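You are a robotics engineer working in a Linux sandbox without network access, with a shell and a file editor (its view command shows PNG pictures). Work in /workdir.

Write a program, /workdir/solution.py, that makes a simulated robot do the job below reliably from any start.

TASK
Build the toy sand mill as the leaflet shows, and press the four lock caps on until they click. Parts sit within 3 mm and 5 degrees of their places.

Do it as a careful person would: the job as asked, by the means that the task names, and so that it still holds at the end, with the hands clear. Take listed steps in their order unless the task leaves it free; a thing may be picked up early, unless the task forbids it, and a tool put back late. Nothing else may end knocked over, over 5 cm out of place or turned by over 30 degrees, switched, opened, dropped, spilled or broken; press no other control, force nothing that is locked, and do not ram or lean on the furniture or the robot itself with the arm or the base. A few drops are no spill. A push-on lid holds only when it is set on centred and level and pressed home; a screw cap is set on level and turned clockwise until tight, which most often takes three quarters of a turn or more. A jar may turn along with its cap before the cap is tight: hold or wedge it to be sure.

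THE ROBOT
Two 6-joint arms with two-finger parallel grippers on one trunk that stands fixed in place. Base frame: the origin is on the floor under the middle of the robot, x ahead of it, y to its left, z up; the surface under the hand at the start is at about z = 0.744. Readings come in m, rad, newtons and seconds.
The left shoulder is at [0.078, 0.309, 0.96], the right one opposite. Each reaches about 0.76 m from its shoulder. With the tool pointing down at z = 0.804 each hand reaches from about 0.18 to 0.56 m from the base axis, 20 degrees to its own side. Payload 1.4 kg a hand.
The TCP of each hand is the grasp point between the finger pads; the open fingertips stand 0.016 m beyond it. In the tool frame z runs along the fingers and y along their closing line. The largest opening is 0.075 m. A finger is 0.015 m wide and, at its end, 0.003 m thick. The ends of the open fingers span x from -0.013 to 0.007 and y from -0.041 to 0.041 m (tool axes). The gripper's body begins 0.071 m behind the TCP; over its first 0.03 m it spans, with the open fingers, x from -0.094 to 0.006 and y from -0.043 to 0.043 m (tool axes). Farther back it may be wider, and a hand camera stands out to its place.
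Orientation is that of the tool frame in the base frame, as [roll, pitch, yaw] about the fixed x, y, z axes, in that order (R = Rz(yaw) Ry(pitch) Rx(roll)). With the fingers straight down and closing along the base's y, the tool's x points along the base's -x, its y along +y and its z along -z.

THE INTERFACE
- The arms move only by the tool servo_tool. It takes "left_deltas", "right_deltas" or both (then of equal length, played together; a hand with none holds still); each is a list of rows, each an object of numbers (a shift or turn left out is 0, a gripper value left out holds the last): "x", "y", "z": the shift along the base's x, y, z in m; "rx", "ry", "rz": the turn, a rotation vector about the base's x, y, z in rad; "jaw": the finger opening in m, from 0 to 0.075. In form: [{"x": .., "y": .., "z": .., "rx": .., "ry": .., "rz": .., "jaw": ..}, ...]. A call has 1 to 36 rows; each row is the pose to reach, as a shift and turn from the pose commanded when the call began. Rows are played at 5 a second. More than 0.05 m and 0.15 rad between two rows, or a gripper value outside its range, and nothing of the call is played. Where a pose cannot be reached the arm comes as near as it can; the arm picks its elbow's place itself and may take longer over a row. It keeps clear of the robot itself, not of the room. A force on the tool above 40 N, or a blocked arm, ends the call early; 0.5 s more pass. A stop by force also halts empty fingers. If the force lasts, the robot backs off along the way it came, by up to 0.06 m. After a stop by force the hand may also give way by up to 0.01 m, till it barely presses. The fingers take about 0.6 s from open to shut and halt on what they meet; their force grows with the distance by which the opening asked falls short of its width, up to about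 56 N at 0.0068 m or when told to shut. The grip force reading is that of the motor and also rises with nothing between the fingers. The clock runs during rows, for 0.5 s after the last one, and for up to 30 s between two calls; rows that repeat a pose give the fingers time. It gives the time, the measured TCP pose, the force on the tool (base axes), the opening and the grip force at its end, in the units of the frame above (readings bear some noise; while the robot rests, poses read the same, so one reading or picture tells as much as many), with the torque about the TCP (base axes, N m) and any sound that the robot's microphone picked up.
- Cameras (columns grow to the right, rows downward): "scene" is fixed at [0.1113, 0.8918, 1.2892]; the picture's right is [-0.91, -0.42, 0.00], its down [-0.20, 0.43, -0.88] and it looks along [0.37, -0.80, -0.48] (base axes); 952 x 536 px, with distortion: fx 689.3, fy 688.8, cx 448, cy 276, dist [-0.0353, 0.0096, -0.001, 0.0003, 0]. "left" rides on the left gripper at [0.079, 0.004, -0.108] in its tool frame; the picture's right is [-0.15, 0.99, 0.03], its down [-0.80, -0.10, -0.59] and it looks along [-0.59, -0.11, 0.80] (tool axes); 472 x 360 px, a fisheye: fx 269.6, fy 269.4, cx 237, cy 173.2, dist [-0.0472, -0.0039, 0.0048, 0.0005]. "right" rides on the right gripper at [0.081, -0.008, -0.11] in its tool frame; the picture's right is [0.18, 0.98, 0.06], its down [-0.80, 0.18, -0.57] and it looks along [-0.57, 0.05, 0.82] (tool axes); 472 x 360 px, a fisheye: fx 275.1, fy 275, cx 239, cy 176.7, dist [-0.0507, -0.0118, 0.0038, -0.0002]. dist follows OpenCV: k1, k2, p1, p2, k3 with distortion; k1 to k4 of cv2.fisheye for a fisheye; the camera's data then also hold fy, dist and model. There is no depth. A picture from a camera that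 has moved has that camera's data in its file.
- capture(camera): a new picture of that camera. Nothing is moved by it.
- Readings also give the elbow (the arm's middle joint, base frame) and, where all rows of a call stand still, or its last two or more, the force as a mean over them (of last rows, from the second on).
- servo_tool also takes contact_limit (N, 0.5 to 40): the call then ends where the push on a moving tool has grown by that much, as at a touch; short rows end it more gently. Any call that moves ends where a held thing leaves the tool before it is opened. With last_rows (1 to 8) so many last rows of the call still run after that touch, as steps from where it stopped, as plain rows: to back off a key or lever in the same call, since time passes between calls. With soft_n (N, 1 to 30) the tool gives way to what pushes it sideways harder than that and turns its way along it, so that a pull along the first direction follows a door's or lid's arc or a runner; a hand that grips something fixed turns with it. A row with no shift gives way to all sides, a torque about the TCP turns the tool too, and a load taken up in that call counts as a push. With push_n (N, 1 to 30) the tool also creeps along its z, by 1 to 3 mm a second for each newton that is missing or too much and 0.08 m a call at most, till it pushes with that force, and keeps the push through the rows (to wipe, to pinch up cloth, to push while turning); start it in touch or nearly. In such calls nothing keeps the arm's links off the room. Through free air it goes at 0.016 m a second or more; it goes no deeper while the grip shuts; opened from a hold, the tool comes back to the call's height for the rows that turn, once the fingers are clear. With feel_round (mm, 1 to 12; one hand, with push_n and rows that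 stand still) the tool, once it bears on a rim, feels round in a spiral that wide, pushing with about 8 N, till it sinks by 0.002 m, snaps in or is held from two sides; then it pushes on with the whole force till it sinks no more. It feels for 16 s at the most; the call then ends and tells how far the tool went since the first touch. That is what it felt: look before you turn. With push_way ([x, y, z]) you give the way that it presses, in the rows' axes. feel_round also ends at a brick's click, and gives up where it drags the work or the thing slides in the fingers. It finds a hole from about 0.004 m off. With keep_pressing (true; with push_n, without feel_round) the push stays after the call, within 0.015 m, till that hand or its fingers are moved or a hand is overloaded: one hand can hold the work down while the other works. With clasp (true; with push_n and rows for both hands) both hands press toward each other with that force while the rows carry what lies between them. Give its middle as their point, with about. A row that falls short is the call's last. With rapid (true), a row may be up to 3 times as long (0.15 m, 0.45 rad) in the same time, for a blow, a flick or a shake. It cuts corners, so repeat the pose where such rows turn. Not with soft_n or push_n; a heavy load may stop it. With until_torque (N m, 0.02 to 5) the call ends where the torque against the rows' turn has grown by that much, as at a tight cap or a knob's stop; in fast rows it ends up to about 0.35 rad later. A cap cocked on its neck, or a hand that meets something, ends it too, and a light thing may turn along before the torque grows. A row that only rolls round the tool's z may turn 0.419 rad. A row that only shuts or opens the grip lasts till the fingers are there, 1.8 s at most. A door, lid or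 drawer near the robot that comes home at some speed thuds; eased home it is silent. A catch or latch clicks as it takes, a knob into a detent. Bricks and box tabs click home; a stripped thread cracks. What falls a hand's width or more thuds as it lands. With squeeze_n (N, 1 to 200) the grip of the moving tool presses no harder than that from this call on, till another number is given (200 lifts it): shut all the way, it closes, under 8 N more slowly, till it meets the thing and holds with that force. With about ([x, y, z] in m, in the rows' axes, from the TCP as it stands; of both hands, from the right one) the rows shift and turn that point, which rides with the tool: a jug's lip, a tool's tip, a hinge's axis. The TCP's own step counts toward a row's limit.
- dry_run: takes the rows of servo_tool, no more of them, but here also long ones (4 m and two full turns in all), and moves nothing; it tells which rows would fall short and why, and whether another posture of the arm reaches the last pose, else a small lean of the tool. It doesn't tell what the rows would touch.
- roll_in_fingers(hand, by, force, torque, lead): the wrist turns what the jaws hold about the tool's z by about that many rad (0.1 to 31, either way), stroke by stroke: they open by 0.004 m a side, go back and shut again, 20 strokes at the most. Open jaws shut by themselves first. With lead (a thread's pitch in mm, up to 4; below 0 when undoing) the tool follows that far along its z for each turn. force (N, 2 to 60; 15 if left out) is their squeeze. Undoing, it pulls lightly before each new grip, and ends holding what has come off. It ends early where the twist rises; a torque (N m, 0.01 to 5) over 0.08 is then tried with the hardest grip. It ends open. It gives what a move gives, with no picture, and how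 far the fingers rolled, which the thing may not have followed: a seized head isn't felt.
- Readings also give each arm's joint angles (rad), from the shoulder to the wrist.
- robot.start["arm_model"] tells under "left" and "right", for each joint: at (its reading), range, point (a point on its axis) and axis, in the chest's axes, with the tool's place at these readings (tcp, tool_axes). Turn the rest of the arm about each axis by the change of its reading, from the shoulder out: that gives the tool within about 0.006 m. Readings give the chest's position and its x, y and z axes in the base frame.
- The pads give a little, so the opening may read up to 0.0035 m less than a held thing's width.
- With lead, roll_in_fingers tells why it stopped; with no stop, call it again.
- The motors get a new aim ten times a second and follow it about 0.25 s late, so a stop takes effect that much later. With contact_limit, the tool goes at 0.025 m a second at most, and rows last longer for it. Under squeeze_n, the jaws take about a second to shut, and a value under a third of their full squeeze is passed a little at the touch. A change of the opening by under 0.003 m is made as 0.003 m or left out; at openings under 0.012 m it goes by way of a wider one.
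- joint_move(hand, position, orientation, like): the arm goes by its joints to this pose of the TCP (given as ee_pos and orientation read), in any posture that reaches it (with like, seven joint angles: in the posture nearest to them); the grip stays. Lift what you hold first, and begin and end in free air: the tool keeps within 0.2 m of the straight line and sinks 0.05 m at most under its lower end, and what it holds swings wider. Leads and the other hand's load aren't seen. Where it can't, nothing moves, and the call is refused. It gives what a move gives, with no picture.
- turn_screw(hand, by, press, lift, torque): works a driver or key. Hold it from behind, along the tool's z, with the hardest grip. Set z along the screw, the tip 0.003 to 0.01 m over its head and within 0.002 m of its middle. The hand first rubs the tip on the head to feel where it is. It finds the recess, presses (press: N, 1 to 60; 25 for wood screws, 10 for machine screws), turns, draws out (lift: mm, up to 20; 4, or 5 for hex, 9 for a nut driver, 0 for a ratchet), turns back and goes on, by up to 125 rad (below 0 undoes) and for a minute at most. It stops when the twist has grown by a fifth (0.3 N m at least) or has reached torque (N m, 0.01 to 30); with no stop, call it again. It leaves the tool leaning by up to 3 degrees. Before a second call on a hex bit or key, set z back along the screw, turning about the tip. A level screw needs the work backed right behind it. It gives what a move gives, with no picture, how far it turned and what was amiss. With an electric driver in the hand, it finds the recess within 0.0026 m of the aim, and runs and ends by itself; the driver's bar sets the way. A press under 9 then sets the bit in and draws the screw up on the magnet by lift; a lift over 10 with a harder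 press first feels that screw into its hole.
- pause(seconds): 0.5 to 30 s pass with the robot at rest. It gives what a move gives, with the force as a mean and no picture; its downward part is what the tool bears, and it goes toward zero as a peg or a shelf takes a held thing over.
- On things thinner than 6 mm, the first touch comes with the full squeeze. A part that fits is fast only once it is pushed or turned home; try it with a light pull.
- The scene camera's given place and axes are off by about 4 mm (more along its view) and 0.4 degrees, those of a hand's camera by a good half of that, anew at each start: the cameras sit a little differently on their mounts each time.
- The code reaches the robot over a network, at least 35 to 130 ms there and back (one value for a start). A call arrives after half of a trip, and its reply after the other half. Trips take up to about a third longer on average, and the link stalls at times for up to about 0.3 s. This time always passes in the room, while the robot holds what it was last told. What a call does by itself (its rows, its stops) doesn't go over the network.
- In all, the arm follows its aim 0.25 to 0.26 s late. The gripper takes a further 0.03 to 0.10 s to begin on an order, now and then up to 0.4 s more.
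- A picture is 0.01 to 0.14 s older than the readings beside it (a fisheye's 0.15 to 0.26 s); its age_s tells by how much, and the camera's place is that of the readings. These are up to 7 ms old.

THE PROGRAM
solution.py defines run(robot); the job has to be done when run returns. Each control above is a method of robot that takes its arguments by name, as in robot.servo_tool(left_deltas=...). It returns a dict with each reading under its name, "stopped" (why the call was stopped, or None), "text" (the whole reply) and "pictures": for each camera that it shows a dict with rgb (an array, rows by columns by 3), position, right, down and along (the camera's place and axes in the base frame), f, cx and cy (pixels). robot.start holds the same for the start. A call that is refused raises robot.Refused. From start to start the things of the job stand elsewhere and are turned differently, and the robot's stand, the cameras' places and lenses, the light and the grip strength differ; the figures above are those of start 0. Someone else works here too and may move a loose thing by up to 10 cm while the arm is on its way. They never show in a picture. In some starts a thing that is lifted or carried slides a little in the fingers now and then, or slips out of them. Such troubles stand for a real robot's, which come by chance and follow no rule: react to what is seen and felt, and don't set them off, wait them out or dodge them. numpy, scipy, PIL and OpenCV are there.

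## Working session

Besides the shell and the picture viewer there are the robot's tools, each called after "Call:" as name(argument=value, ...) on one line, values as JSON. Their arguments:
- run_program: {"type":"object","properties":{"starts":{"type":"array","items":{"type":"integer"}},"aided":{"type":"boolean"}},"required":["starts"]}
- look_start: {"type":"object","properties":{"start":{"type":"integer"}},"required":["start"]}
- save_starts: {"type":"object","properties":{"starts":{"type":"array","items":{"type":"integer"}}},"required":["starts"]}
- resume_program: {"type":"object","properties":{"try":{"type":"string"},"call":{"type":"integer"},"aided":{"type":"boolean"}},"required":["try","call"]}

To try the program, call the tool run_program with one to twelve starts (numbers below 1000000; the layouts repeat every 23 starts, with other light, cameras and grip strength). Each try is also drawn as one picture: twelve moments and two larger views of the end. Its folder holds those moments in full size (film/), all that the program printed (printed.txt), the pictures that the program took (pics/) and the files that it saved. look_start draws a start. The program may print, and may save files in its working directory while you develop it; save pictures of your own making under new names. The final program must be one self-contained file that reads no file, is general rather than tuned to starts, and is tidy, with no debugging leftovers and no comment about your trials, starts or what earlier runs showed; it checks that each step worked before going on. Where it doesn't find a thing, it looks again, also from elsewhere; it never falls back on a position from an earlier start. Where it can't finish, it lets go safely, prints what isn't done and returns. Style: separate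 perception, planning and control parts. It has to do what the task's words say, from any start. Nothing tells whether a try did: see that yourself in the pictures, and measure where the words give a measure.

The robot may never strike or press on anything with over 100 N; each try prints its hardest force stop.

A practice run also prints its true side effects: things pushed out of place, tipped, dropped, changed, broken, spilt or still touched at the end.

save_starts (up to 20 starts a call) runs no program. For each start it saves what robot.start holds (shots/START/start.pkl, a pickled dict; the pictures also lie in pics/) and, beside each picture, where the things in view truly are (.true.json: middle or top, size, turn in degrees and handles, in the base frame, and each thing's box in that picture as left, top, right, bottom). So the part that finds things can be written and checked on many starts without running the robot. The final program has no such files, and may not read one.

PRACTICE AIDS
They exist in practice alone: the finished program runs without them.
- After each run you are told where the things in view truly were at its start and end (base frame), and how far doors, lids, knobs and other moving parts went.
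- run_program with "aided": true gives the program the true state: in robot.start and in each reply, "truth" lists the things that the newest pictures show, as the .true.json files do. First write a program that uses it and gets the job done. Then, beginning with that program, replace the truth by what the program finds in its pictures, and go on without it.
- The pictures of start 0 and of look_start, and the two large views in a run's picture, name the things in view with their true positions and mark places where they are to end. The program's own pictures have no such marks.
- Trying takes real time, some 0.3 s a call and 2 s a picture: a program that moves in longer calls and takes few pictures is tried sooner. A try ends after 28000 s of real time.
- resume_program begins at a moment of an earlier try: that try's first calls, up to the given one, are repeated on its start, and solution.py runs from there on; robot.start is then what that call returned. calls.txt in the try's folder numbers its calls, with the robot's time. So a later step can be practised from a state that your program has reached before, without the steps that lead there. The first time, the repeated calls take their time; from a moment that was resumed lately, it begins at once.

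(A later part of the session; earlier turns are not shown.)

```bash
cd /workdir && cat src/c_vision.py
```

```text
# ======================================================================================
# Perception: pictures, colours and edges
# ======================================================================================

PAINT = {"base": "blue", "short": "red", "sieve": "red", "small": "orange", "tall": "green", "big": "yellow",
         "hopper": "yellow", "cap": "purple", "deck": "white"}
# Range of hue in degrees, usual chroma, and usual chroma distance from the table top.
COLOURS = {"blue": (195, 246, (-0.41, -0.33), 0.75), "red": (-25, 27, (0.68, 0.08), 0.48),
           "orange": (2, 36, (0.6, 0.22), 0.38), "yellow": (33, 66, (0.47, 0.49), 0.38),
           "green": (80, 160, (-0.19, 0.45), 0.48), "purple": (250, 325, (0.06, -0.42), 0.58)}
USUAL_TABLE = np.array([0.2, 0.16])


def chroma(rgb):
    """Hue and saturation as a point in the plane."""
    r, g, b = rgb[..., 0], rgb[..., 1], rgb[..., 2]
    top = np.maximum(np.maximum(r, g), b) + 6
    return np.stack([(r - (g + b) / 2) / top, (g - b) * 0.866 / top], -1)


def likeness(colours, paint, table):
    """How much chroma values look like a paint rather than like the table, from 0 to 1."""
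    if paint == "white":
        way = unit(np.array([0.04, 0.03]) - table)
        near = np.clip((0.24 - np.linalg.norm(colours - (table + 0.18 * way), axis=-1)) / 0.08, 0, 1)
        return near * np.clip(((colours - table) @ way - 0.05) / 0.06, 0, 1)
    low, high, usual, contrast = COLOURS[paint]
    hue = np.degrees(np.arctan2(colours[..., 1], colours[..., 0]))
    inside = (high - low) / 2 - np.abs(wrap(hue - (low + high) / 2, 360))
    strength = (colours - table) @ unit(usual - table) / contrast
    return np.clip(0.5 + inside / 8, 0, 1) * np.clip((strength - 0.3) / 0.4, 0, 1)


class Picture:
    """A picture, its lens, and the arms' postures when it was taken."""

    def __init__(self, name, data, postures):
        self.name, self.postures = name, dict(postures)
        self.rgb = np.ascontiguousarray(data["rgb"])
        self.height, self.width = self.rgb.shape[:2]
        self.focal = np.array([data["f"], data.get("fy", data["f"])], float)
        self.middle = np.array([data["cx"], data["cy"]], float)
        self.dist = np.array(data.get("dist", np.zeros(5)), float)
        self.fisheye = data.get("model") == "fisheye"
        u, _, vt = np.linalg.svd(np.array([data["right"], data["down"], data["along"]], float).T)
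        self.stated = self.camera = pose(data["position"], u @ vt)
        self.table = USUAL_TABLE
        self.matches = {}

    def project(self, points):
        k = self.dist
        if self.fisheye:
            r = np.hypot(points[:, 0], points[:, 1]) + 1e-12
            angle = np.arctan2(r, points[:, 2])
            a = np.minimum(angle, 1.3) ** 2
            flat = points[:, :2] * (angle * (1 + a * (k[0] + a * (k[1] + a * (k[2] + a * k[3])))) / r)[:, None]
        else:
            x, y = (points[:, :2] / np.maximum(points[:, 2:], 1e-3)).T
            a = np.minimum(x * x + y * y, 1.5)
            gain = 1 + a * (k[0] + a * (k[1] + a * k[4]))
            flat = np.c_[x * gain + 2 * k[2] * x * y + k[3] * (a + 2 * x * x),
                         y * gain + k[2] * (a + 2 * y * y) + 2 * k[3] * x * y]
        return flat * self.focal + self.middle

    def rays(self, pixels):
        flat = (np.asarray(pixels, float) - self.middle) / self.focal
        k = self.dist
        if self.fisheye:
            r = np.hypot(flat[:, 0], flat[:, 1]) + 1e-12
            angle = r
            for _ in range(6):
                a = np.minimum(angle, 1.3) ** 2
                angle = r / (1 + a * (k[0] + a * (k[1] + a * (k[2] + a * k[3]))))
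            return np.c_[flat * (np.sin(angle) / r)[:, None], np.cos(angle)]
        guess = np.c_[flat, np.ones(len(flat))]
        for _ in range(4):
            guess[:, :2] += flat - (self.project(guess) - self.middle) / self.focal
        return unit(guess)

    def locate(self, points):
        """Pixels of points in the room."""
        return self.project(apply(inverse(self.camera), points))

    def inside(self, pixels, margin=3):
        u, v = pixels[..., 0], pixels[..., 1]
        ok = (u > margin) & (v > margin) & (u < self.width - 1 - margin) & (v < self.height - 1 - margin)
        if self.fisheye:
            ok &= np.hypot(u - self.middle[0], v - self.middle[1]) < 0.94 * self.focal[0] - margin
        return ok

    def sample(self, pixels):
        return cv2.remap(self.rgb, pixels.astype(np.float32), None, cv2.INTER_LINEAR,
                         borderMode=cv2.BORDER_REPLICATE).astype(np.float32)

    def table_tint(self, height):
        """The chroma of the table top, or None if too little of it shows."""
        x, y = np.meshgrid(np.arange(0.27, 0.68, 0.015), np.arange(-0.5, 0.5, 0.015))
        pixels = self.locate(level(np.c_[x.ravel(), y.ravel()], height))
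        rgb = self.sample(pixels[None])[0][self.inside(pixels)]
        colours = chroma(rgb)
        plausible = (np.linalg.norm(colours - USUAL_TABLE, axis=1) < 0.19) & (rgb.max(1) > 100)
        return np.median(colours[plausible], 0) if plausible.sum() > 60 else None


def shown(pictures, part):
    """True or False where pictures tell whether a part is where it is believed to be, else None."""
    counts, shares = np.array([picture.matches.get(part, (0, 0.0)) for picture in pictures]).T
    return None if counts.sum() < 10 else bool(counts @ shares >= 0.55 * counts.sum())


def first_hits(bodies, rays):
    """Index of and distance to the nearest body on each ray. A body is (kind, pose in the camera, scale)."""
    def cone(to, radius):
        reach = to @ to - radius ** 2
        return math.sqrt(reach) if reach > 0 else -np.inf

    which, depth = np.full(len(rays), -1), np.full(len(rays), np.inf)
    for index, (kind, T, scale) in enumerate(bodies):
        shape = SHAPES[kind]
        eye = -T[:3, :3].T @ T[:3, 3] / scale
        near = np.flatnonzero(rays @ (T[:3, :3] @ (shape.centre - eye)) > cone(shape.centre - eye, shape.radius))
        if not len(near):
            continue
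        local = rays[near] @ T[:3, :3]
        for piece in shape.pieces:
            some = np.flatnonzero(local @ (piece.centre - eye) > cone(piece.centre - eye, piece.radius))
            if not len(some):
                continue
            height = piece.planes[:, :3] @ eye + piece.planes[:, 3]
            front = height > 0
            if not front.any():
                continue
            nearness = (piece.planes[:, :3] / -height[:, None]) @ local[some].T
            enter, leave = nearness[front].min(0), nearness[~front].max(0)
            hit = (enter > 0) & (enter >= leave)
            rows, distance = near[some[hit]], scale / enter[hit]
            closer = distance < depth[rows]
            which[rows[closer]], depth[rows[closer]] = index, distance[closer]
    return which, depth


def loops(shape, eye):
    """The closed outlines of a shape as seen from a point, each with its wall's depth if it is a mark, else -1."""
    for piece in shape.pieces:
        if piece.edged:
            way = piece.centre - eye
            way /= math.sqrt(way @ way)
            side = skew(way)[:, 2 if abs(way[2]) < 0.9 else 0]
            seen = (piece.corners - eye) @ np.array([side, skew(way) @ side, way]).T
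            if seen[:, 2].min() > 0.005:
                flat = (seen[:, :2] / seen[:, 2:]).astype(np.float32)
                yield piece.corners[cv2.convexHull(flat, clockwise=False, returnPoints=False)[:, 0]], -1
    yield from (mark for mark in shape.marks if eye[2] > mark[0][0, 2])


class Outline:
    """Points on the visible outlines of some bodies, each with its outward direction in the picture."""

    def __init__(self, picture, bodies, wanted, spacing=3.0):
        rows = [(np.zeros(0, int), np.zeros(0)) + (np.zeros((0, 3)),) * 4]
        for index in wanted:
            kind, T, scale = bodies[index]
            for local, ahead, wall in self.trace(picture, SHAPES[kind], T, scale, spacing):
                rows.append((np.full(len(local), index), np.full(len(local), wall), local,
                             *(apply(T, p * scale) for p in (local, ahead, local - max(wall, 0) / 2 * EZ))))
        self.body, wall, self.local, self.point, ahead, below = (np.concatenate(c) for c in zip(*rows))
        self.pixel, self.is_mark = picture.project(self.point), wall >= 0
        along = unit(picture.project(ahead) - self.pixel)
        self.normal = np.c_[along[:, 1], -along[:, 0]]
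        # Where a mark's wall shows, the light decides whether its top or its foot makes the edge.
        self.vague = np.maximum(((picture.project(below) - self.pixel) * self.normal).sum(1), 0)
        walled = self.vague > 0
        self.local[walled, 2] -= wall[walled] / 2
        self.point[walled], self.pixel[walled] = below[walled], picture.project(below[walled])
        self.keep(picture.inside(self.pixel, 4) & (self.point[:, 2] > 0.01))
        self.keep(self.visible(picture, bodies))

    @staticmethod
    def trace(picture, shape, T, scale, spacing):
        centre = apply(T, shape.centre * scale)
        size = 1.2 * shape.radius / np.linalg.norm(centre) * picture.focal[0]
        if not picture.inside(picture.project(centre[None]), -size)[0]:
            return
        eye = -T[:3, :3].T @ T[:3, 3] / scale
        for loop, wall in loops(shape, eye):
            loop = np.concatenate([loop, loop[:1]])
            length = np.linalg.norm(np.diff(unit(loop - eye), axis=0), axis=1) * picture.focal[0] + 1e-9
            ends = np.cumsum(length)
            count = max(int(ends[-1] / spacing), 4)
            at = (np.arange(count) + 0.5) * ends[-1] / count
            k = np.searchsorted(ends, at)
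            pace = (loop[k + 1] - loop[k]) / length[k, None]
            local = loop[k + 1] - pace * (ends[k] - at)[:, None]
            yield local, local + 0.05 * pace, wall

    def visible(self, picture, bodies):
        """Which points are neither hidden nor in front of something of the same colour."""
        offsets = np.array([-3.0, -0.8, 1.0, 3.0])
        probes = self.pixel + self.normal * offsets[:, None, None]
        which, depth = (a.reshape(4, -1) for a in first_hits(bodies, picture.rays(probes.reshape(-1, 2))))
        paints = np.array([PAINT.get(b[0], "dark").replace("orange", "red") for b in bodies] + [""])
        distance = np.linalg.norm(self.point, axis=1)
        own = (which[1] == self.body) & ((which[0] == self.body) | (depth[0] > distance))
        clear = ((paints[which[2:]] != paints[self.body]) & (depth[2:] > distance - 0.006)).all(0)
        on_face = (depth > distance - 0.002 - 4 * np.abs(offsets[:, None]) * distance / picture.focal[0]).all(0)
        on_tip = (paints[self.body] != "dark") | (self.local[:, 2] > np.where(self.local[:, 0] < -0.01, -0.02, -0.008))
        return own & on_tip & np.where(self.is_mark, on_face, clear)

    def keep(self, mask):
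        for name, value in list(vars(self).items()):
            setattr(self, name, value[mask])

    def profiles(self, picture, offsets):
        spots = self.pixel[:, None] + self.normal[:, None] * offsets[..., None]
        along = np.c_[-self.normal[:, 1], self.normal[:, 0]][:, None] * 0.6
        return (picture.sample(spots + along) + picture.sample(spots - along)) / 2

    def seek(self, picture, bodies, reach):
        """Find each point's edge within its reach (pixels): its weight, and the plane of sight that holds it."""
        self.weight, self.plane = np.zeros(0), np.zeros((0, 3))
        if not len(self.body):
            return
        paints = np.array([PAINT.get(b[0], "dark") for b in bodies])[self.body]
        rough, clearness = self.colour_step(picture, paints, reach + self.vague)
        found, steepness = self.steepest(picture, rough, (paints != "dark") & (paints != "white"))
        edge = self.pixel + self.normal * found[:, None]
        self.weight = np.clip((clearness - 0.2) / 0.3, 0, 1) * np.clip(steepness / 6, 0, 1) * picture.inside(edge)
        beside = edge + np.c_[-self.normal[:, 1], self.normal[:, 0]] * 0.5
        self.plane = unit(np.cross(picture.rays(beside), picture.rays(edge)))
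        self.plane *= picture.focal[0] / np.linalg.norm(self.point, axis=1, keepdims=True)

    def colour_step(self, picture, paints, reach):
        """Where along each normal the body's colour ends, and how clearly."""
        half = int(math.ceil(reach.max()))
        offsets = np.arange(-half - 3.0, half + 4.0)
        rgb = self.profiles(picture, offsets[None])
        like = np.zeros(rgb.shape[:2])
        for paint in np.unique(paints):
            some = rgb[paints == paint]
            if paint == "dark":
                light = some.max(2)
                value = np.clip(1.5 - (light - np.minimum(light.min(1, keepdims=True), 100)) / 35, 0, 1)
            else:
                value = likeness(chroma(some), paint, picture.table)
            if paint == "white":
                light = np.log(some.min(2) + 8)
                brightest = ndimage.maximum_filter1d(light * (value > 0.5), 9, axis=1)
                value *= np.clip(1.15 + (light - brightest) / 0.35, 0, 1)
            like[paints == paint] = value
        steps = ndimage.correlate1d(like, np.array([1, 1, 1, 0, -1, -1, -1]) / 3, axis=1)[:, 3:-3]
        share = offsets[3:-3] / reach[:, None]
        best = (steps * (1 - 0.5 * share ** 2) - 9 * (np.abs(share) > 1)).argmax(1)
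        return offsets[3:-3][best], steps[np.arange(len(best)), best]

    def steepest(self, picture, rough, coloured):
        """The edge to a fraction of a pixel. On coloured bodies, mere shading counts for little."""
        offsets = np.arange(-8, 9) * 0.5
        rgb = self.profiles(picture, rough[:, None] + offsets)
        own = rgb[:, 2:5].mean(1)
        change, shade = rgb[:, -5:-2].mean(1) - own, unit(own)
        change -= 0.75 * coloured[:, None] * shade * (change * shade).sum(1, keepdims=True)
        signal = np.einsum("nkc,nc->nk", rgb, unit(change))
        slope = signal[:, 2:] - signal[:, :-2]
        window = slope[:, 3:-3].argmax(1)[:, None] + np.arange(7)
        slope = np.take_along_axis(slope, window, 1)
        mass = np.maximum(slope - 0.4 * slope[:, 3:4], 0) + 1e-6
        return rough + (mass * offsets[1:-1][window]).sum(1) / mass.sum(1), slope[:, 3]

    def equations(self, index, T, scale, swell, spread):
        """One body's residuals in pixels, their slopes by its twist, scale and swell, their weights for a robust
        fit with this spread, and how well each point is matched."""
        own = self.body == index
        arm = self.local[own] @ T[:3, :3].T
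        point, plane = arm * scale + T[:3, 3], self.plane[own]
        slopes = np.c_[plane, np.cross(point, plane), (plane * arm).sum(1), np.ones(len(point))]
        residual, vague = (plane * point).sum(1) + swell, self.vague[own]
        weight = self.weight[own] / (spread ** 2 + residual ** 2 + (3 * vague) ** 2)
        return residual, slopes, weight, self.weight[own] * (np.abs(residual) < 2.2 * spread + vague)

    def common_shift(self, picture, bodies, reach):
        """Take as the edges the one shift of the whole picture that puts the outlines best on their colours."""
        paints = np.array([PAINT.get(b[0], "dark") for b in bodies])[self.body]
        colours = chroma(cv2.blur(picture.rgb, (5, 5)).astype(np.float32))
        steps = np.arange(-reach, reach + 1, 2.5)
        shifts = np.stack(np.meshgrid(steps, steps), -1).reshape(-1, 1, 2)
        score = -4 * (shifts[:, 0] ** 2).sum(1) / reach ** 2
        for paint in set(paints) & set(COLOURS):
            like = likeness(colours, paint, picture.table).astype(np.float32)
            for sign in (1, -1):
                spots = (self.pixel - sign * 3.5 * self.normal)[paints == paint] + shifts
                score += sign * cv2.remap(like, spots.astype(np.float32), None, cv2.INTER_NEAREST,
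                                          borderMode=cv2.BORDER_REPLICATE).sum(1)
        self.pixel = self.pixel + shifts[score.argmax()] * (paints != "dark")[:, None]
```

```bash
cd /workdir && cat src/d_world.py
```

```text
# ======================================================================================
# Perception: one Kalman filter over the parts, the cameras and the arms' true geometry
# ======================================================================================

Posture = collections.namedtuple("Posture", "joints lag gap gripping")


class Guess:
    """A pose, with the slopes of its twist by the filter's state."""

    def __init__(self, T, slopes):
        self.T, self.slopes = T, slopes

    def __matmul__(self, other):
        if isinstance(other, Guess):
            return Guess(self.T @ other.T, self.slopes + adjoint(self.T) @ other.slopes)
        return Guess(self.T @ other, self.slopes)

    def inverse(self):
        T = inverse(self.T)
        return Guess(T, -adjoint(T) @ self.slopes)


class Node:
    """An uncertain pose: six numbers of the state shift it and turn it about a pivot."""

    def __init__(self, world, T, sigmas):
        self.world, self.index = world, world.allot(sigmas)
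        self.reference, self.pivot = T, T[:3, 3]

    def reset(self, T, sigmas, pivot=None):
        self.reference, self.pivot = T, T[:3, 3] if pivot is None else np.asarray(pivot, float)
        self.world.x[self.index] = 0
        self.world.P[self.index] = self.world.P[:, self.index] = 0
        self.loosen(sigmas)

    def loosen(self, sigmas):
        self.world.P[self.index, self.index] += np.square(sigmas)

    def guess(self):
        x = self.world.x[self.index]
        slopes = np.zeros((6, len(self.world.x)))
        slopes[:, self.index] = adjoint(pose(self.pivot + x[:3]))
        return Guess(pose(self.pivot + x[:3], rot(x[3:])) @ shifted(self.reference, -self.pivot), slopes)


class ArmModel:
    """Where the tool truly is for given joint readings: offsets, sag, backlash and a wandering rest."""

    TERMS = np.array([[0.025, 0.02, 0.02, 0.055, 0.05, 0.06],       # offset
                      [0.004, 0.006, 0.006, 0.006, 0.006, 0.003],   # gain
                      [0, 0.0015, 0.0015, 0.002, 0.002, 0],         # sag per N m
                      [0, 0.002, 0.002, 0.002, 0.002, 0],           # backlash taken up by weight
                      [0.002, 0.0015, 0.0015, 0.002, 0.002, 0.002]])  # backlash taken up by friction
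    WANDER = np.array([0.0013, 0.0012, 0.0015, 0.002, 0.002, 0.002])
    MASSES = np.array([1.5, 1.0, 0.47, 0.4, 0.7])

    def __init__(self, world, kinematics, mount):
        self.world, self.kin, self.stated_mount = world, kinematics, mount
        self.terms, self.wander = world.allot(self.TERMS.ravel()), world.allot(self.WANDER)
        self.stand = Node(world, pose(kinematics.origin), [0.012, 0.012, 0.008, 0.012, 0.015, 0])
        self.flange = Node(world, np.eye(4), [0.0015, 0.001, 0.002, 0.004, 0.004, 0])
        self.mount = Node(world, mount, [0.002] * 3 + [0.004] * 3)

    def weight_torques(self, q):
        _, points, axes = self.kin.chain(q)
        centres = np.vstack([(points[1:5] + points[2:]) / 2, points[5] + 0.08 * axes[5]])
        moments = np.array([self.MASSES[max(j - 1, 0):] @ (centres[max(j - 1, 0):] - points[j]) for j in range(6)])
        return 9.81 * (moments[:, 0] * axes[:, 1] - moments[:, 1] * axes[:, 0])

    def corrected(self, q, lag):
        torques = self.weight_torques(q)
        features = np.array([np.ones(6), q - [0, 0.4, 1.4, 1, 0, 0], torques - [0, 6, 5, 0, 0, 0],
                             np.tanh(torques / [1, 0.3, 0.3, 0.08, 0.08, 1]), lag])
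        x = self.world.x
        return q + (features * x[self.terms].reshape(-1, 6)).sum(0) + x[self.wander], features

    def footing(self):
        return self.stand.guess() @ pose(-self.kin.origin)

    def tool(self, q, lag=np.zeros(6)):
        q, features = self.corrected(q, lag)
        T, points, axes = self.kin.chain(q)
        twists = np.vstack([np.cross(points, axes).T, axes.T])
        slopes = np.zeros((6, len(self.world.x)))
        slopes[:, self.terms] = np.tile(twists, len(features)) * features.ravel()
        slopes[:, self.wander] = twists
        return self.footing() @ Guess(T, slopes) @ self.flange.guess()

    def rough_joints(self, T):
        """Joint readings for one true tool pose or a stack of them, good to a few mm."""
        q = self.kin.inverse(inverse(self.footing().T) @ T @ inverse(self.flange.guess().T))
        return q - self.world.x[self.terms[:6]]

    def joints_for(self, T, lag=np.zeros(6)):
        q = self.rough_joints(T)
        return 2 * q + self.world.x[self.terms[:6]] - self.corrected(q, lag)[0]


class Part:
    """A part of the kit. Its holder is None on the table, a hand's name, or the part that it sits on."""

    def __init__(self, kind, node):
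        self.kind, self.node, self.shape = kind, node, SHAPES[kind]
        self.holder, self.known, self.built = None, False, kind == "base"

    def play(self):
        """How far it may have moved unnoticed."""
        if self.holder in HANDS:
            return np.array([0.0015, 0.0005, 0.0015, 0.02, 0.04, 0.02])
        if self.holder is None:
            lean = 0.04 if self.kind in WHEELS else 0.002
            return np.array([0.002, 0.002, 0.0001, lean, lean, 0.03])
        return np.array([0.0006, 0.0006, 0.001, 0.012, 0.3 if self.kind in WHEELS else 0.012, 0.012])


class World:
    SIZE = 208
    BLUR = {"yellow": 0.3, "orange": 0.25, "dark": 0.5}

    def __init__(self, start):
        self.x, self.P, self.used = np.zeros(self.SIZE), np.zeros((self.SIZE, self.SIZE)), 0
        self.table = Node(self, pose([0, 0, 0.742]), [0, 0, 0.008, 0, 0, 0])
        self.size_index = self.allot([0.025])[0]
        self.swell = dict(zip(("scene",) + HANDS, self.allot([0.15] * 3)))
        self.x[list(self.swell.values())] = -0.18
        stated = {name: Picture(name, data, {}).stated for name, data in start["pictures"].items()}
        self.scene = Node(self, stated["scene"], [0.005] * 3 + [0.008] * 3)
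        self.arms = {h: ArmModel(self, Kinematics(h, start), inverse(read_pose(start, h)) @ stated[h]) for h in HANDS}
        self.parts = [Part(kind, Node(self, np.eye(4), [0] * 6)) for kind, count in KIT.items() for _ in range(count)]
        self.base = self.parts[0]
        self.postures, self.tints, self.first_doubt = {}, {name: [] for name in stated}, self.P.copy()

    def allot(self, sigmas):
        index = np.arange(self.used, self.used + len(sigmas))
        self.P[index, index] = np.square(sigmas)
        self.used += len(sigmas)
        return index

    @property
    def scale(self):
        return 1 + self.x[self.size_index]

    @property
    def table_height(self):
        return self.table.guess().T[2, 3]

    def known(self):
        return [part for part in self.parts if part.known and (part.holder is not self.base or self.base.known)]

    def held(self, hand):
        return next((part for part in self.known() if part.holder == hand), None)

    def frame(self, holder, cache=None):
        cache = {} if cache is None else cache
        if holder not in cache:
            if holder is None:
                cache[holder] = self.table.guess()
            elif holder in HANDS:
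                cache[holder] = self.arms[holder].tool(*self.postures[holder][:2])
            else:
                cache[holder] = self.frame(holder.holder, cache) @ holder.node.guess()
        return cache[holder]

    def where(self, thing):
        """Pose of a part or of a hand's tool."""
        return self.frame(thing).T

    def attach(self, part, holder, T, doubt=1.0, pivot=None):
        """From now on the part rides on this holder, at about this pose in the room."""
        local = inverse(self.where(holder)) @ T
        part.holder, part.known = holder, True
        part.node.reset(local, part.play() * doubt, pivot)

    def lay(self, part, T, doubt=2.0):
        """Take the part to rest on the table, turned like this pose."""
        lowest = apply(T, part.shape.corners * self.scale)[:, 2].min()
        free = 8 if part.kind in WHEELS or T[2, 2] < 0.95 else 1
        self.attach(part, None, shifted(T, EZ * (self.table_height - lowest)),
                    np.array([doubt, doubt, free, min(free, 3), min(free, 3), doubt]))

    def advance(self, postures):
        """Take in new readings; what the arm models don't explain changes as the joints move."""
        for hand, posture in postures.items():
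            travel = np.abs(posture.joints - self.postures.get(hand, posture).joints)
            kept = np.exp(-travel / 0.12 - min(travel.max() / 0.04, 0.1))
            index = self.arms[hand].wander
            self.x[index] *= kept
            self.P[index] *= kept[:, None]
            self.P[:, index] *= kept
            self.P[index, index] += (1 - kept ** 2) * ArmModel.WANDER ** 2
        self.postures = dict(postures)

    def view(self, picture):
        """The camera's pose, and each body's owner, kind and pose in the camera."""
        cache = {}
        if picture.name == "scene":
            camera = self.scene.guess()
        else:
            camera = self.frame(picture.name, cache) @ self.arms[picture.name].mount.guess()
        eye = camera.inverse()
        things = [(part, part.kind, eye @ self.frame(part, cache)) for part in self.known()]
        for hand, posture in self.postures.items():
            tool = eye @ self.frame(hand, cache)
            things += [(hand, "finger+", tool @ pose(EY * posture.gap / 2)),
                       (hand, "finger-", tool @ pose(-EY * posture.gap / 2)), (None, "palm", tool)]
            if hand != picture.name:
                points = self.arms[hand].kin.chain(posture.joints)[1]
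                things.append((None, "bracket", tool))
                for kind, a, b in zip(("link", "link", "wrist"), points[1:], points[2:]):
                    things.append((None, kind, eye @ pose(a, turning(EZ, b - a))))
        return camera.T, things

    def bodies(self, things):
        return [(kind, guess.T, self.scale if kind in KIT else 1.0) for _, kind, guess in things]

    def learn_table(self, picture):
        tint, tints = picture.table_tint(self.table_height), self.tints[picture.name]
        if tint is not None:
            tints.append(tint)
        picture.table = np.median(tints or [USUAL_TABLE], 0)

    def observe(self, picture, watched=()):
        """Fit the state to a picture. Watched parts that don't match are sought in widening circles."""
        self.advance(picture.postures)
        picture.camera = self.view(picture)[0]
        self.learn_table(picture)
        x, P = self.x, self.P
        strikes = collections.Counter()
        for _ in range(5):
            self.x, self.P = x.copy(), P.copy()
            for part, count in strikes.items():
                part.node.loosen(part.play() * (0, 1, 3.5, 0)[count])
            posterior, misfits = self.fit(picture, [part for part in strikes if strikes[part] == 3])
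            odd = [part for part, misfit in misfits.items() if strikes[part] < 3
                   and (misfit > 22 or ((part in watched or strikes[part]) and shown([picture], part) is False))]
            if not odd:
                break
            strikes.update(odd)
        self.P = posterior
        for part in strikes:
            if strikes[part] == 3:
                picture.matches[part] = (picture.matches.get(part, (0,))[0], 0.0)

    def fit(self, picture, ignored):
        """An iterated filter update on the edges. Gives the new covariance and each part's misfit."""
        prior, limit = self.x.copy(), None
        posterior, misfits = self.P, {}
        for _ in range(9):
            things = self.view(picture)[1]
            bodies = self.bodies(things)
            wanted = [i for i, (owner, _, _) in enumerate(things) if isinstance(owner, Part)
                      or (owner == picture.name and not self.postures[owner].gripping)]
            outline = Outline(picture, bodies, wanted)
            if not len(outline.body):
                break
            reach = self.reach(picture, outline, things)
            if limit is None:
                limit = min(reach.max(), 18.0)
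                sure = np.percentile(np.append(reach[outline.body < len(self.known())], 50), 20)
                if sure > 14:
                    outline.common_shift(picture, bodies, min(1.5 * sure, 50))
            reach = np.clip(reach, 2.5, max(limit, 2.5))
            outline.seek(picture, bodies, reach)
            for again in range(2):
                things = self.view(picture)[1] if again else things
                H, g, misfits = self.normal_equations(picture, outline, things, reach, ignored)
                posterior = np.linalg.solve(np.eye(self.SIZE) + self.P @ H, self.P)
                self.x = prior - posterior @ (g + H @ (prior - self.x))
            if limit <= 2.5:
                break
            limit /= 1.7
        picture.camera = self.view(picture)[0]
        return (posterior + posterior.T) / 2, misfits

    def reach(self, picture, outline, things):
        """How far from each outline point its edge may lie, in pixels."""
        reach = np.zeros(len(outline.body))
        across = (picture.rays(outline.pixel + outline.normal) - unit(outline.point)) * picture.focal[0] ** 2
        across /= np.linalg.norm(outline.point, axis=1, keepdims=True)
        slopes = np.c_[across, np.cross(outline.point, across)]
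        for index in np.unique(outline.body):
            own, twist = outline.body == index, things[index][2].slopes
            variance = ((slopes[own] @ (twist @ self.P @ twist.T)) * slopes[own]).sum(1)
            reach[own] = 2.5 + 2.5 * np.sqrt(np.abs(variance))
        return reach

    def normal_equations(self, picture, outline, things, reach, ignored):
        H, g, misfits = np.zeros_like(self.P), np.zeros_like(self.x), {}
        swell = self.swell[picture.name]
        picture.matches = {}
        for index in np.unique(outline.body):
            owner, kind, guess = things[index]
            is_part = kind in KIT
            residual, slopes, weight, matched = outline.equations(index, guess.T, self.scale if is_part else 1.0,
                                                                  self.x[swell], reach[outline.body == index] / 4)
            share = matched.mean()
            h, pull = slopes.T * weight @ slopes, slopes.T @ (weight * residual)
            damping = np.linalg.inv(np.eye(8) + h @ self.shared_error(picture, kind, guess.T))
            h, pull = damping @ h, damping @ pull
            chain = np.vstack([guess.slopes, np.zeros((2, self.SIZE))])
            chain[6, self.size_index] = chain[7, swell] = is_part
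            trusted = share > 0.4 and len(residual) >= 6 and owner not in ignored
            if is_part:
                own = chain[:, owner.node.index] * owner.play()
                misfits[owner] = trusted * (pull @ own) @ np.linalg.solve(own.T @ h @ own + np.eye(6), pull @ own)
                picture.matches[owner] = (len(residual), share)
            if trusted:
< truncated lines 311-339 >
...=================================

class Finder:
    """Looks for parts that aren't known yet in pictures whose cameras' poses are."""

    def __init__(self, world, pictures):
        self.world, self.pictures = world, pictures
        self.likes, self.robot_bodies = [], []
        now = world.postures
        for picture in pictures:
            world.postures = picture.postures
            robot = [body for body in world.bodies(world.view(picture)[1]) if body[0] not in KIT]
            self.robot_bodies.append(robot)
            self.likes.append(self.colour_maps(picture, robot))
        world.postures = now

    @staticmethod
    def colour_maps(picture, robot):
        """At half size: how much each pixel looks like each paint, and how much like none."""
        size = (picture.width // 2, picture.height // 2)
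        rgb = cv2.resize(picture.rgb, size, interpolation=cv2.INTER_AREA).astype(np.float32)
        pixels = np.stack(np.meshgrid(np.arange(1.5, picture.width, 4), np.arange(1.5, picture.height, 4)), -1)
        hidden = (first_hits(robot, picture.rays(pixels.reshape(-1, 2)))[0] >= 0).reshape(pixels.shape[:2])
        clear = cv2.resize((picture.inside(pixels, 0) & ~hidden).astype(np.float32), size) > 0.9
        colours = chroma(rgb)
        maps = {paint: likeness(colours, paint, picture.table) for paint in COLOURS}
        maps["none"] = (1 - np.max(list(maps.values()), axis=0)) * clear
        maps["white"] = likeness(colours, "white", picture.table) * np.clip((rgb.min(2) - 60) / 30, 0, 1) * clear
        maps["table"] = maps["none"] * (np.linalg.norm(colours - picture.table, axis=-1) < 0.085) * (rgb.max(2) > 55)
        return {name: (255 * value).astype(np.uint8) for name, value in maps.items()}

    def votes(self, points, names):
        """For points in the room, the sums of some colour maps over the pictures."""
        total = np.zeros((len(names), len(points)))
        for picture, maps in zip(self.pictures, self.likes):
            pixels = picture.locate(points)
            seen = np.flatnonzero(picture.inside(pixels, 1))
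            u, v = ((pixels[seen] + 0.5) / 2).astype(int).T
            total[:, seen] += np.array([maps[name][v, u] for name in names]) / 255
        return total

    def support(self, points, paint):
        """From -1.5 to 1: whether the pictures agree that there is something of this paint at the points."""
        own, bare = self.votes(points, (paint, "none"))
        bare = np.maximum(bare - own, 0) if paint == "white" else bare
        return (own - 1.5 * bare) / (own + bare + 0.7)

    def bare_table(self, spots):
        """Whether the pictures show the table top at these spots (x, y)."""
        table, bare = self.votes(level(spots, self.world.table_height), ("table", "none"))
        return table > 0.6 * bare + 0.2

    def table_top(self):
        """Spots on the table top (x, y), each with its distance from the edge and from things that aren't parts."""
        x, y = np.meshgrid(np.arange(0.17, 0.8, 0.015), np.arange(-0.8, 0.8, 0.015))
        spots = np.c_[x.ravel(), y.ravel()]
        top = self.bare_table(spots)
        for height in (0.005, 0.04):
            top |= self.taken(level(spots, self.world.table_height + height), 0.02)
        inland = ndimage.distance_transform_edt(ndimage.binary_closing(top.reshape(x.shape), np.ones((3, 3)))) * 0.015
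        return np.dstack([x, y, inland])[::2, ::2][inland[::2, ::2] > 0]

    def hot_spots(self, kind, height):
        """Separate places on the table where something of this kind's paint shows at this height."""
        x, y = np.meshgrid(np.arange(0.1, 0.92, 0.008), np.arange(-0.95, 0.95, 0.008))
        spots = level(np.c_[x.ravel(), y.ravel()], height)
        support = self.support(spots, PAINT[kind]).reshape(x.shape)
        support = ndimage.uniform_filter(support, {"base": 13, "deck": 9, "hopper": 4, "sieve": 3}.get(kind, 1)).ravel()
        spots, support = spots[support > -0.6], support[support > -0.6]
        support[self.taken(spots, 0.004) | (self.votes(spots, [PAINT[kind]])[0] < 0.3)] = -9
        radius = SHAPES[kind].radius
        around = self.bare_table((spots[:, None, :2] + circle(radius + 0.012, 12)).reshape(-1, 2))
        doubt = np.maximum(0.65 - around.reshape(-1, 12).mean(1), 0)
        if kind == "deck":
            doubt += np.maximum(self.support(spots + 0.09 * EZ, "white") + 0.3, 0)
        support -= doubt
        for _ in range(5):
            if support.max(initial=-9) < -0.8:
                return
            best = support.argmax()
            support[np.linalg.norm(spots - spots[best], axis=1) < max(0.8 * radius, 0.018)] = -9
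            yield spots[best] * [1, 1, 0], doubt[best]

    def candidates(self, kind, lean, count):
        """The most promising poses of a part that rests with this lean."""
        world, shape = self.world, SHAPES[kind]
        rest = pose(turn=rot(EX * lean))
        rest = shifted(rest, -apply(rest, shape.centre * world.scale))
        rest[2, 3] += world.table_height - apply(rest, shape.corners * world.scale)[:, 2].min()
        probes = apply(rest, shape.spread(28, 0.002) * world.scale)
        core = shape.spread(200, 0.002)
        core = apply(rest, core[np.linalg.norm(core - shape.centre, axis=1).argmin()] * world.scale)
        upright = abs(math.sin(lean)) < 0.01
        yaws = [0.0] if kind in ROUND and upright else np.radians(np.arange(0, 180 if upright else 360, 12))
        turned = np.array([probes @ rot(EZ * yaw).T for yaw in yaws])
        grid = level(np.array(list(itertools.product(range(-2, 3), repeat=2))), 0)
        scored = []
        for spot, doubt in self.hot_spots(kind, core[2]):
            spots = np.tile(spot, (len(yaws), 1))
            for step in np.array([0.3, 0.15, 0.06]) * min(shape.radius, 0.055):
                points = spots[:, None, None] + step * grid[:, None] + turned[:, None]
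                score = self.support(points.reshape(-1, 3), PAINT[kind]).reshape(points.shape[:3]).mean(2)
                spots = spots + step * grid[(score - 0.001 * (grid ** 2).sum(1)).argmax(1)]
            score = score.max(1)
            peaks = np.flatnonzero(score >= ndimage.maximum_filter1d(score, 5, mode="wrap"))
            peaks = peaks[np.argsort(-score[peaks])[:2]]
            scored += [(score[i] - doubt, spots[i], yaws[i]) for i in peaks if score[i] > -0.4]
        return [pose(spot, rot(EZ * yaw)) @ rest for _, spot, yaw in sorted(scored, key=lambda s: -s[0])[:count]]

    def taken(self, points, margin):
        return clearances(self.world, self.world.known(), points, margin + 0.001) < margin

    def refine(self, kind, T):
        """Slide and turn a pose onto the edges. Gives the pose, the share of matched edges and their number."""
        world = self.world
        centre = apply(T, SHAPES[kind].centre)
        others = [(part.kind, world.where(part)) for part in world.known()]
        views = []
        for picture, robot in zip(self.pictures, self.robot_bodies):
            eye = inverse(picture.camera)
            bodies = [(k, eye @ other, world.scale) for k, other in others] + robot
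            if picture.inside(picture.locate(centre[None]))[0]:
                count = len(Outline(picture, [(kind, eye @ T, world.scale)] + bodies, [0]).body)
                views.append((count, picture, eye, bodies))
        views = sorted((v for v in views if v[0] >= 8), key=lambda v: -v[0])[:4]
        shares, matched = [0.0], 0.0
        for reach in (9.0, 5.0, 3.0, 3.0) if views else ():
            H, g, shares, matched = np.diag([1e3, 1e3, 5.0]), np.zeros(3), [], 0.0
            for _, picture, eye, bodies in views:
                bodies = [(kind, eye @ T, world.scale)] + bodies
                outline = Outline(picture, bodies, [0])
                outline.seek(picture, bodies, reach)
                residual, slopes, weight, good = outline.equations(0, eye @ T, world.scale, -0.18, reach / 3.6)
                slopes = slopes[:, :6] @ adjoint(eye @ pose(T[:3, 3]))[:, [0, 1, 5]]
                shares.append(good.sum() / max(len(good), 1))
                matched += good.sum()
                H += slopes.T * weight @ slopes
                g += slopes.T @ (weight * residual)
            if np.mean(shares) < 0.3:
                break
            step = -np.linalg.solve(H, g)
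            T = moved(T, np.array([step[0], step[1], 0, 0, 0, step[2]]))
        return T, float(np.mean(sorted(shares)[len(shares) // 3:])), matched

    def find(self, part, leans=(0.0,), least=0.62):
        """Try to make one part known."""
        def best_of(candidates, best, enough):
            for T in candidates:
                if best[0] > enough:
                    break
                T, share, matched = self.refine(part.kind, T)
                inside = self.taken(apply(T, part.shape.spread(28, 0.002) * self.world.scale), -0.001).mean()
                if matched >= 18 and inside < 0.05 and share > best[0]:
                    best = share, T
            return best

        share, T = best_of((T for lean in leans for T in self.candidates(part.kind, lean, 5)), (0.4, None), 0.9)
        if T is not None and (part.kind not in ROUND or abs(T[2, 2]) < 0.99):
            centre = apply(T, part.shape.centre * self.world.scale)
            yaws = np.radians(np.arange(22.5, 180 if T[2, 2] > 0.99 else 360, 22.5))
            turned = (pose(centre, rot(EZ * yaw)) @ shifted(T, -centre) for yaw in yaws)
            share, T = best_of(turned, (share, T), 1.0 if part.kind == "deck" else 0.9)
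        if share > least:
            self.world.lay(part, T)
        return part.known


def find_base(world, pictures):
    """Make the base known from the one picture that shows it best, and give that picture."""
    x, P, now = world.x.copy(), world.P.copy(), world.postures
    best = (45, None, None)
    for picture in pictures:
        world.learn_table(picture)
    for picture in pictures:
        for T in Finder(world, [picture]).candidates("base", 0.0, 2):
            world.lay(world.base, T, 6.0)
            world.observe(picture)
            count, share = picture.matches.get(world.base, (0, 0.0))
            if share > 0.8 and abs(world.scale - 1) < 0.08:
                best = max(best, (count * share ** 3, picture, T), key=lambda b: b[0])
            world.x, world.P, world.postures, world.base.known = x.copy(), P.copy(), now, False
            picture.camera = picture.stated
        if best[0] > 90:
            break
    if best[1] is not None:
        world.lay(world.base, best[2], 6.0)
    return best[1]


def make_map(world, pictures):
    """Calibrate the cameras on the base, then find the other parts and calibrate on them too."""
    now = world.postures
    if not world.base.known:
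        seed = find_base(world, pictures)
        if seed is None:
            return
        centre = world.where(world.base)[None, :3, 3]
        off_centre = lambda p: (p is not seed) * np.linalg.norm((p.locate(centre)[0] - p.middle) / p.focal + [0, 0.25])
        for picture in sorted(pictures, key=off_centre):
            x, P = world.x.copy(), world.P.copy()
            world.observe(picture)
            count, share = picture.matches.get(world.base, (0, 0.0))
            if count < 25 or share < 0.7:
                world.x, world.P = x, P
                picture.matches = {}
    for least in (0.7, 0.62):
        for picture in pictures:
            world.advance(picture.postures)
            if len(picture.matches) < 3:
                picture.camera = world.view(picture)[0]
        finder = Finder(world, pictures)
        for part in world.parts:
            if not part.known:
                finder.find(part, least=least)
        world.replay(sorted(pictures, key=lambda p: p.name != "scene"))
        if len(world.known()) == len(world.parts):
            break
    world.advance(now)


def regain(world, part, pictures):
    """Move a part's believed pose to where, some way around, its silhouette covers its colour best."""
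    rng, shape, scale = np.random.default_rng(0), part.shape, world.scale
    local, holder, paint = part.node.guess().T, world.where(part.holder), PAINT[part.kind]
    centre, views = apply(local, shape.centre * scale), []
    for picture in pictures:
        camera, things = world.view(picture)
        others = [body for thing, body in zip(things, world.bodies(things)) if thing[0] is not part]
        eye = inverse(camera) @ holder
        rays = unit(apply(eye, centre + (shape.radius + 0.015) * rng.uniform(-1, 1, (900, 3))))
        rays = rays[picture.inside(picture.project(rays))]
        if len(rays):
            which, depth = first_hits(others, rays)
            gain = likeness(chroma(picture.sample(picture.project(rays)[None])[0]), paint, picture.table) - 0.5
            explained = np.array([PAINT.get(body[0]) == paint for body in others] + [False])[which]
            views.append((eye, rays, depth, np.where(explained, np.minimum(gain, 0), gain)))

    def varied(step):
        step = step * part.play()
        return pose(centre + step[:3], rot(step[3:])) @ shifted(local, -centre)

    def loss(step):
        T = varied(step)
        return 0.01 * step @ step - sum(gain[first_hits([(part.kind, eye @ T, scale)], rays)[1] < depth].sum()
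                                        for eye, rays, depth, gain in views)

    steps = rng.normal(0, 9, (80, 6))
    for _ in range(12):
        best = np.array(sorted(steps, key=loss)[:12])
        steps = np.vstack([best[:3], rng.multivariate_normal(best.mean(0), 1.4 * np.cov(best.T) + 0.1 * np.eye(6), 45)])
    world.attach(part, part.holder, holder @ varied(steps[0]), 1.5)


def track(world, pictures, parts):
    """Follow parts through pictures of one moment. Gives those that are neither where they were nor near there."""
    def observe():
        for picture in pictures:
            world.observe(picture, parts)

    observe()
    for part in sorted(parts, key=lambda part: part is not world.base):
        if shown(pictures, part) is False:
            dbg("      regain", part.kind)  # dev
            before = world.x.copy(), world.P.copy(), part.node.reference, part.node.pivot
            regain(world, part, pictures)
            observe()
            if not shown(pictures, part):
                world.x, world.P, part.node.reference, part.node.pivot = before
                yield part


def clearances(world, parts, points, far):
    """Each point's distance from the nearest of these parts, up to a limit."""
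    nearest, scale = np.full(len(points), float(far)), world.scale
    for part in parts:
        T = world.where(part)
        middle = apply(T, part.shape.centre * scale)
        near = np.flatnonzero(((points - middle) ** 2).sum(1) < (part.shape.radius * scale + far) ** 2)
        if len(near):
            distance = part.shape.distance(apply(inverse(T), points[near]) / scale) * scale
            nearest[near] = np.minimum(nearest[near], distance)
    return nearest
```

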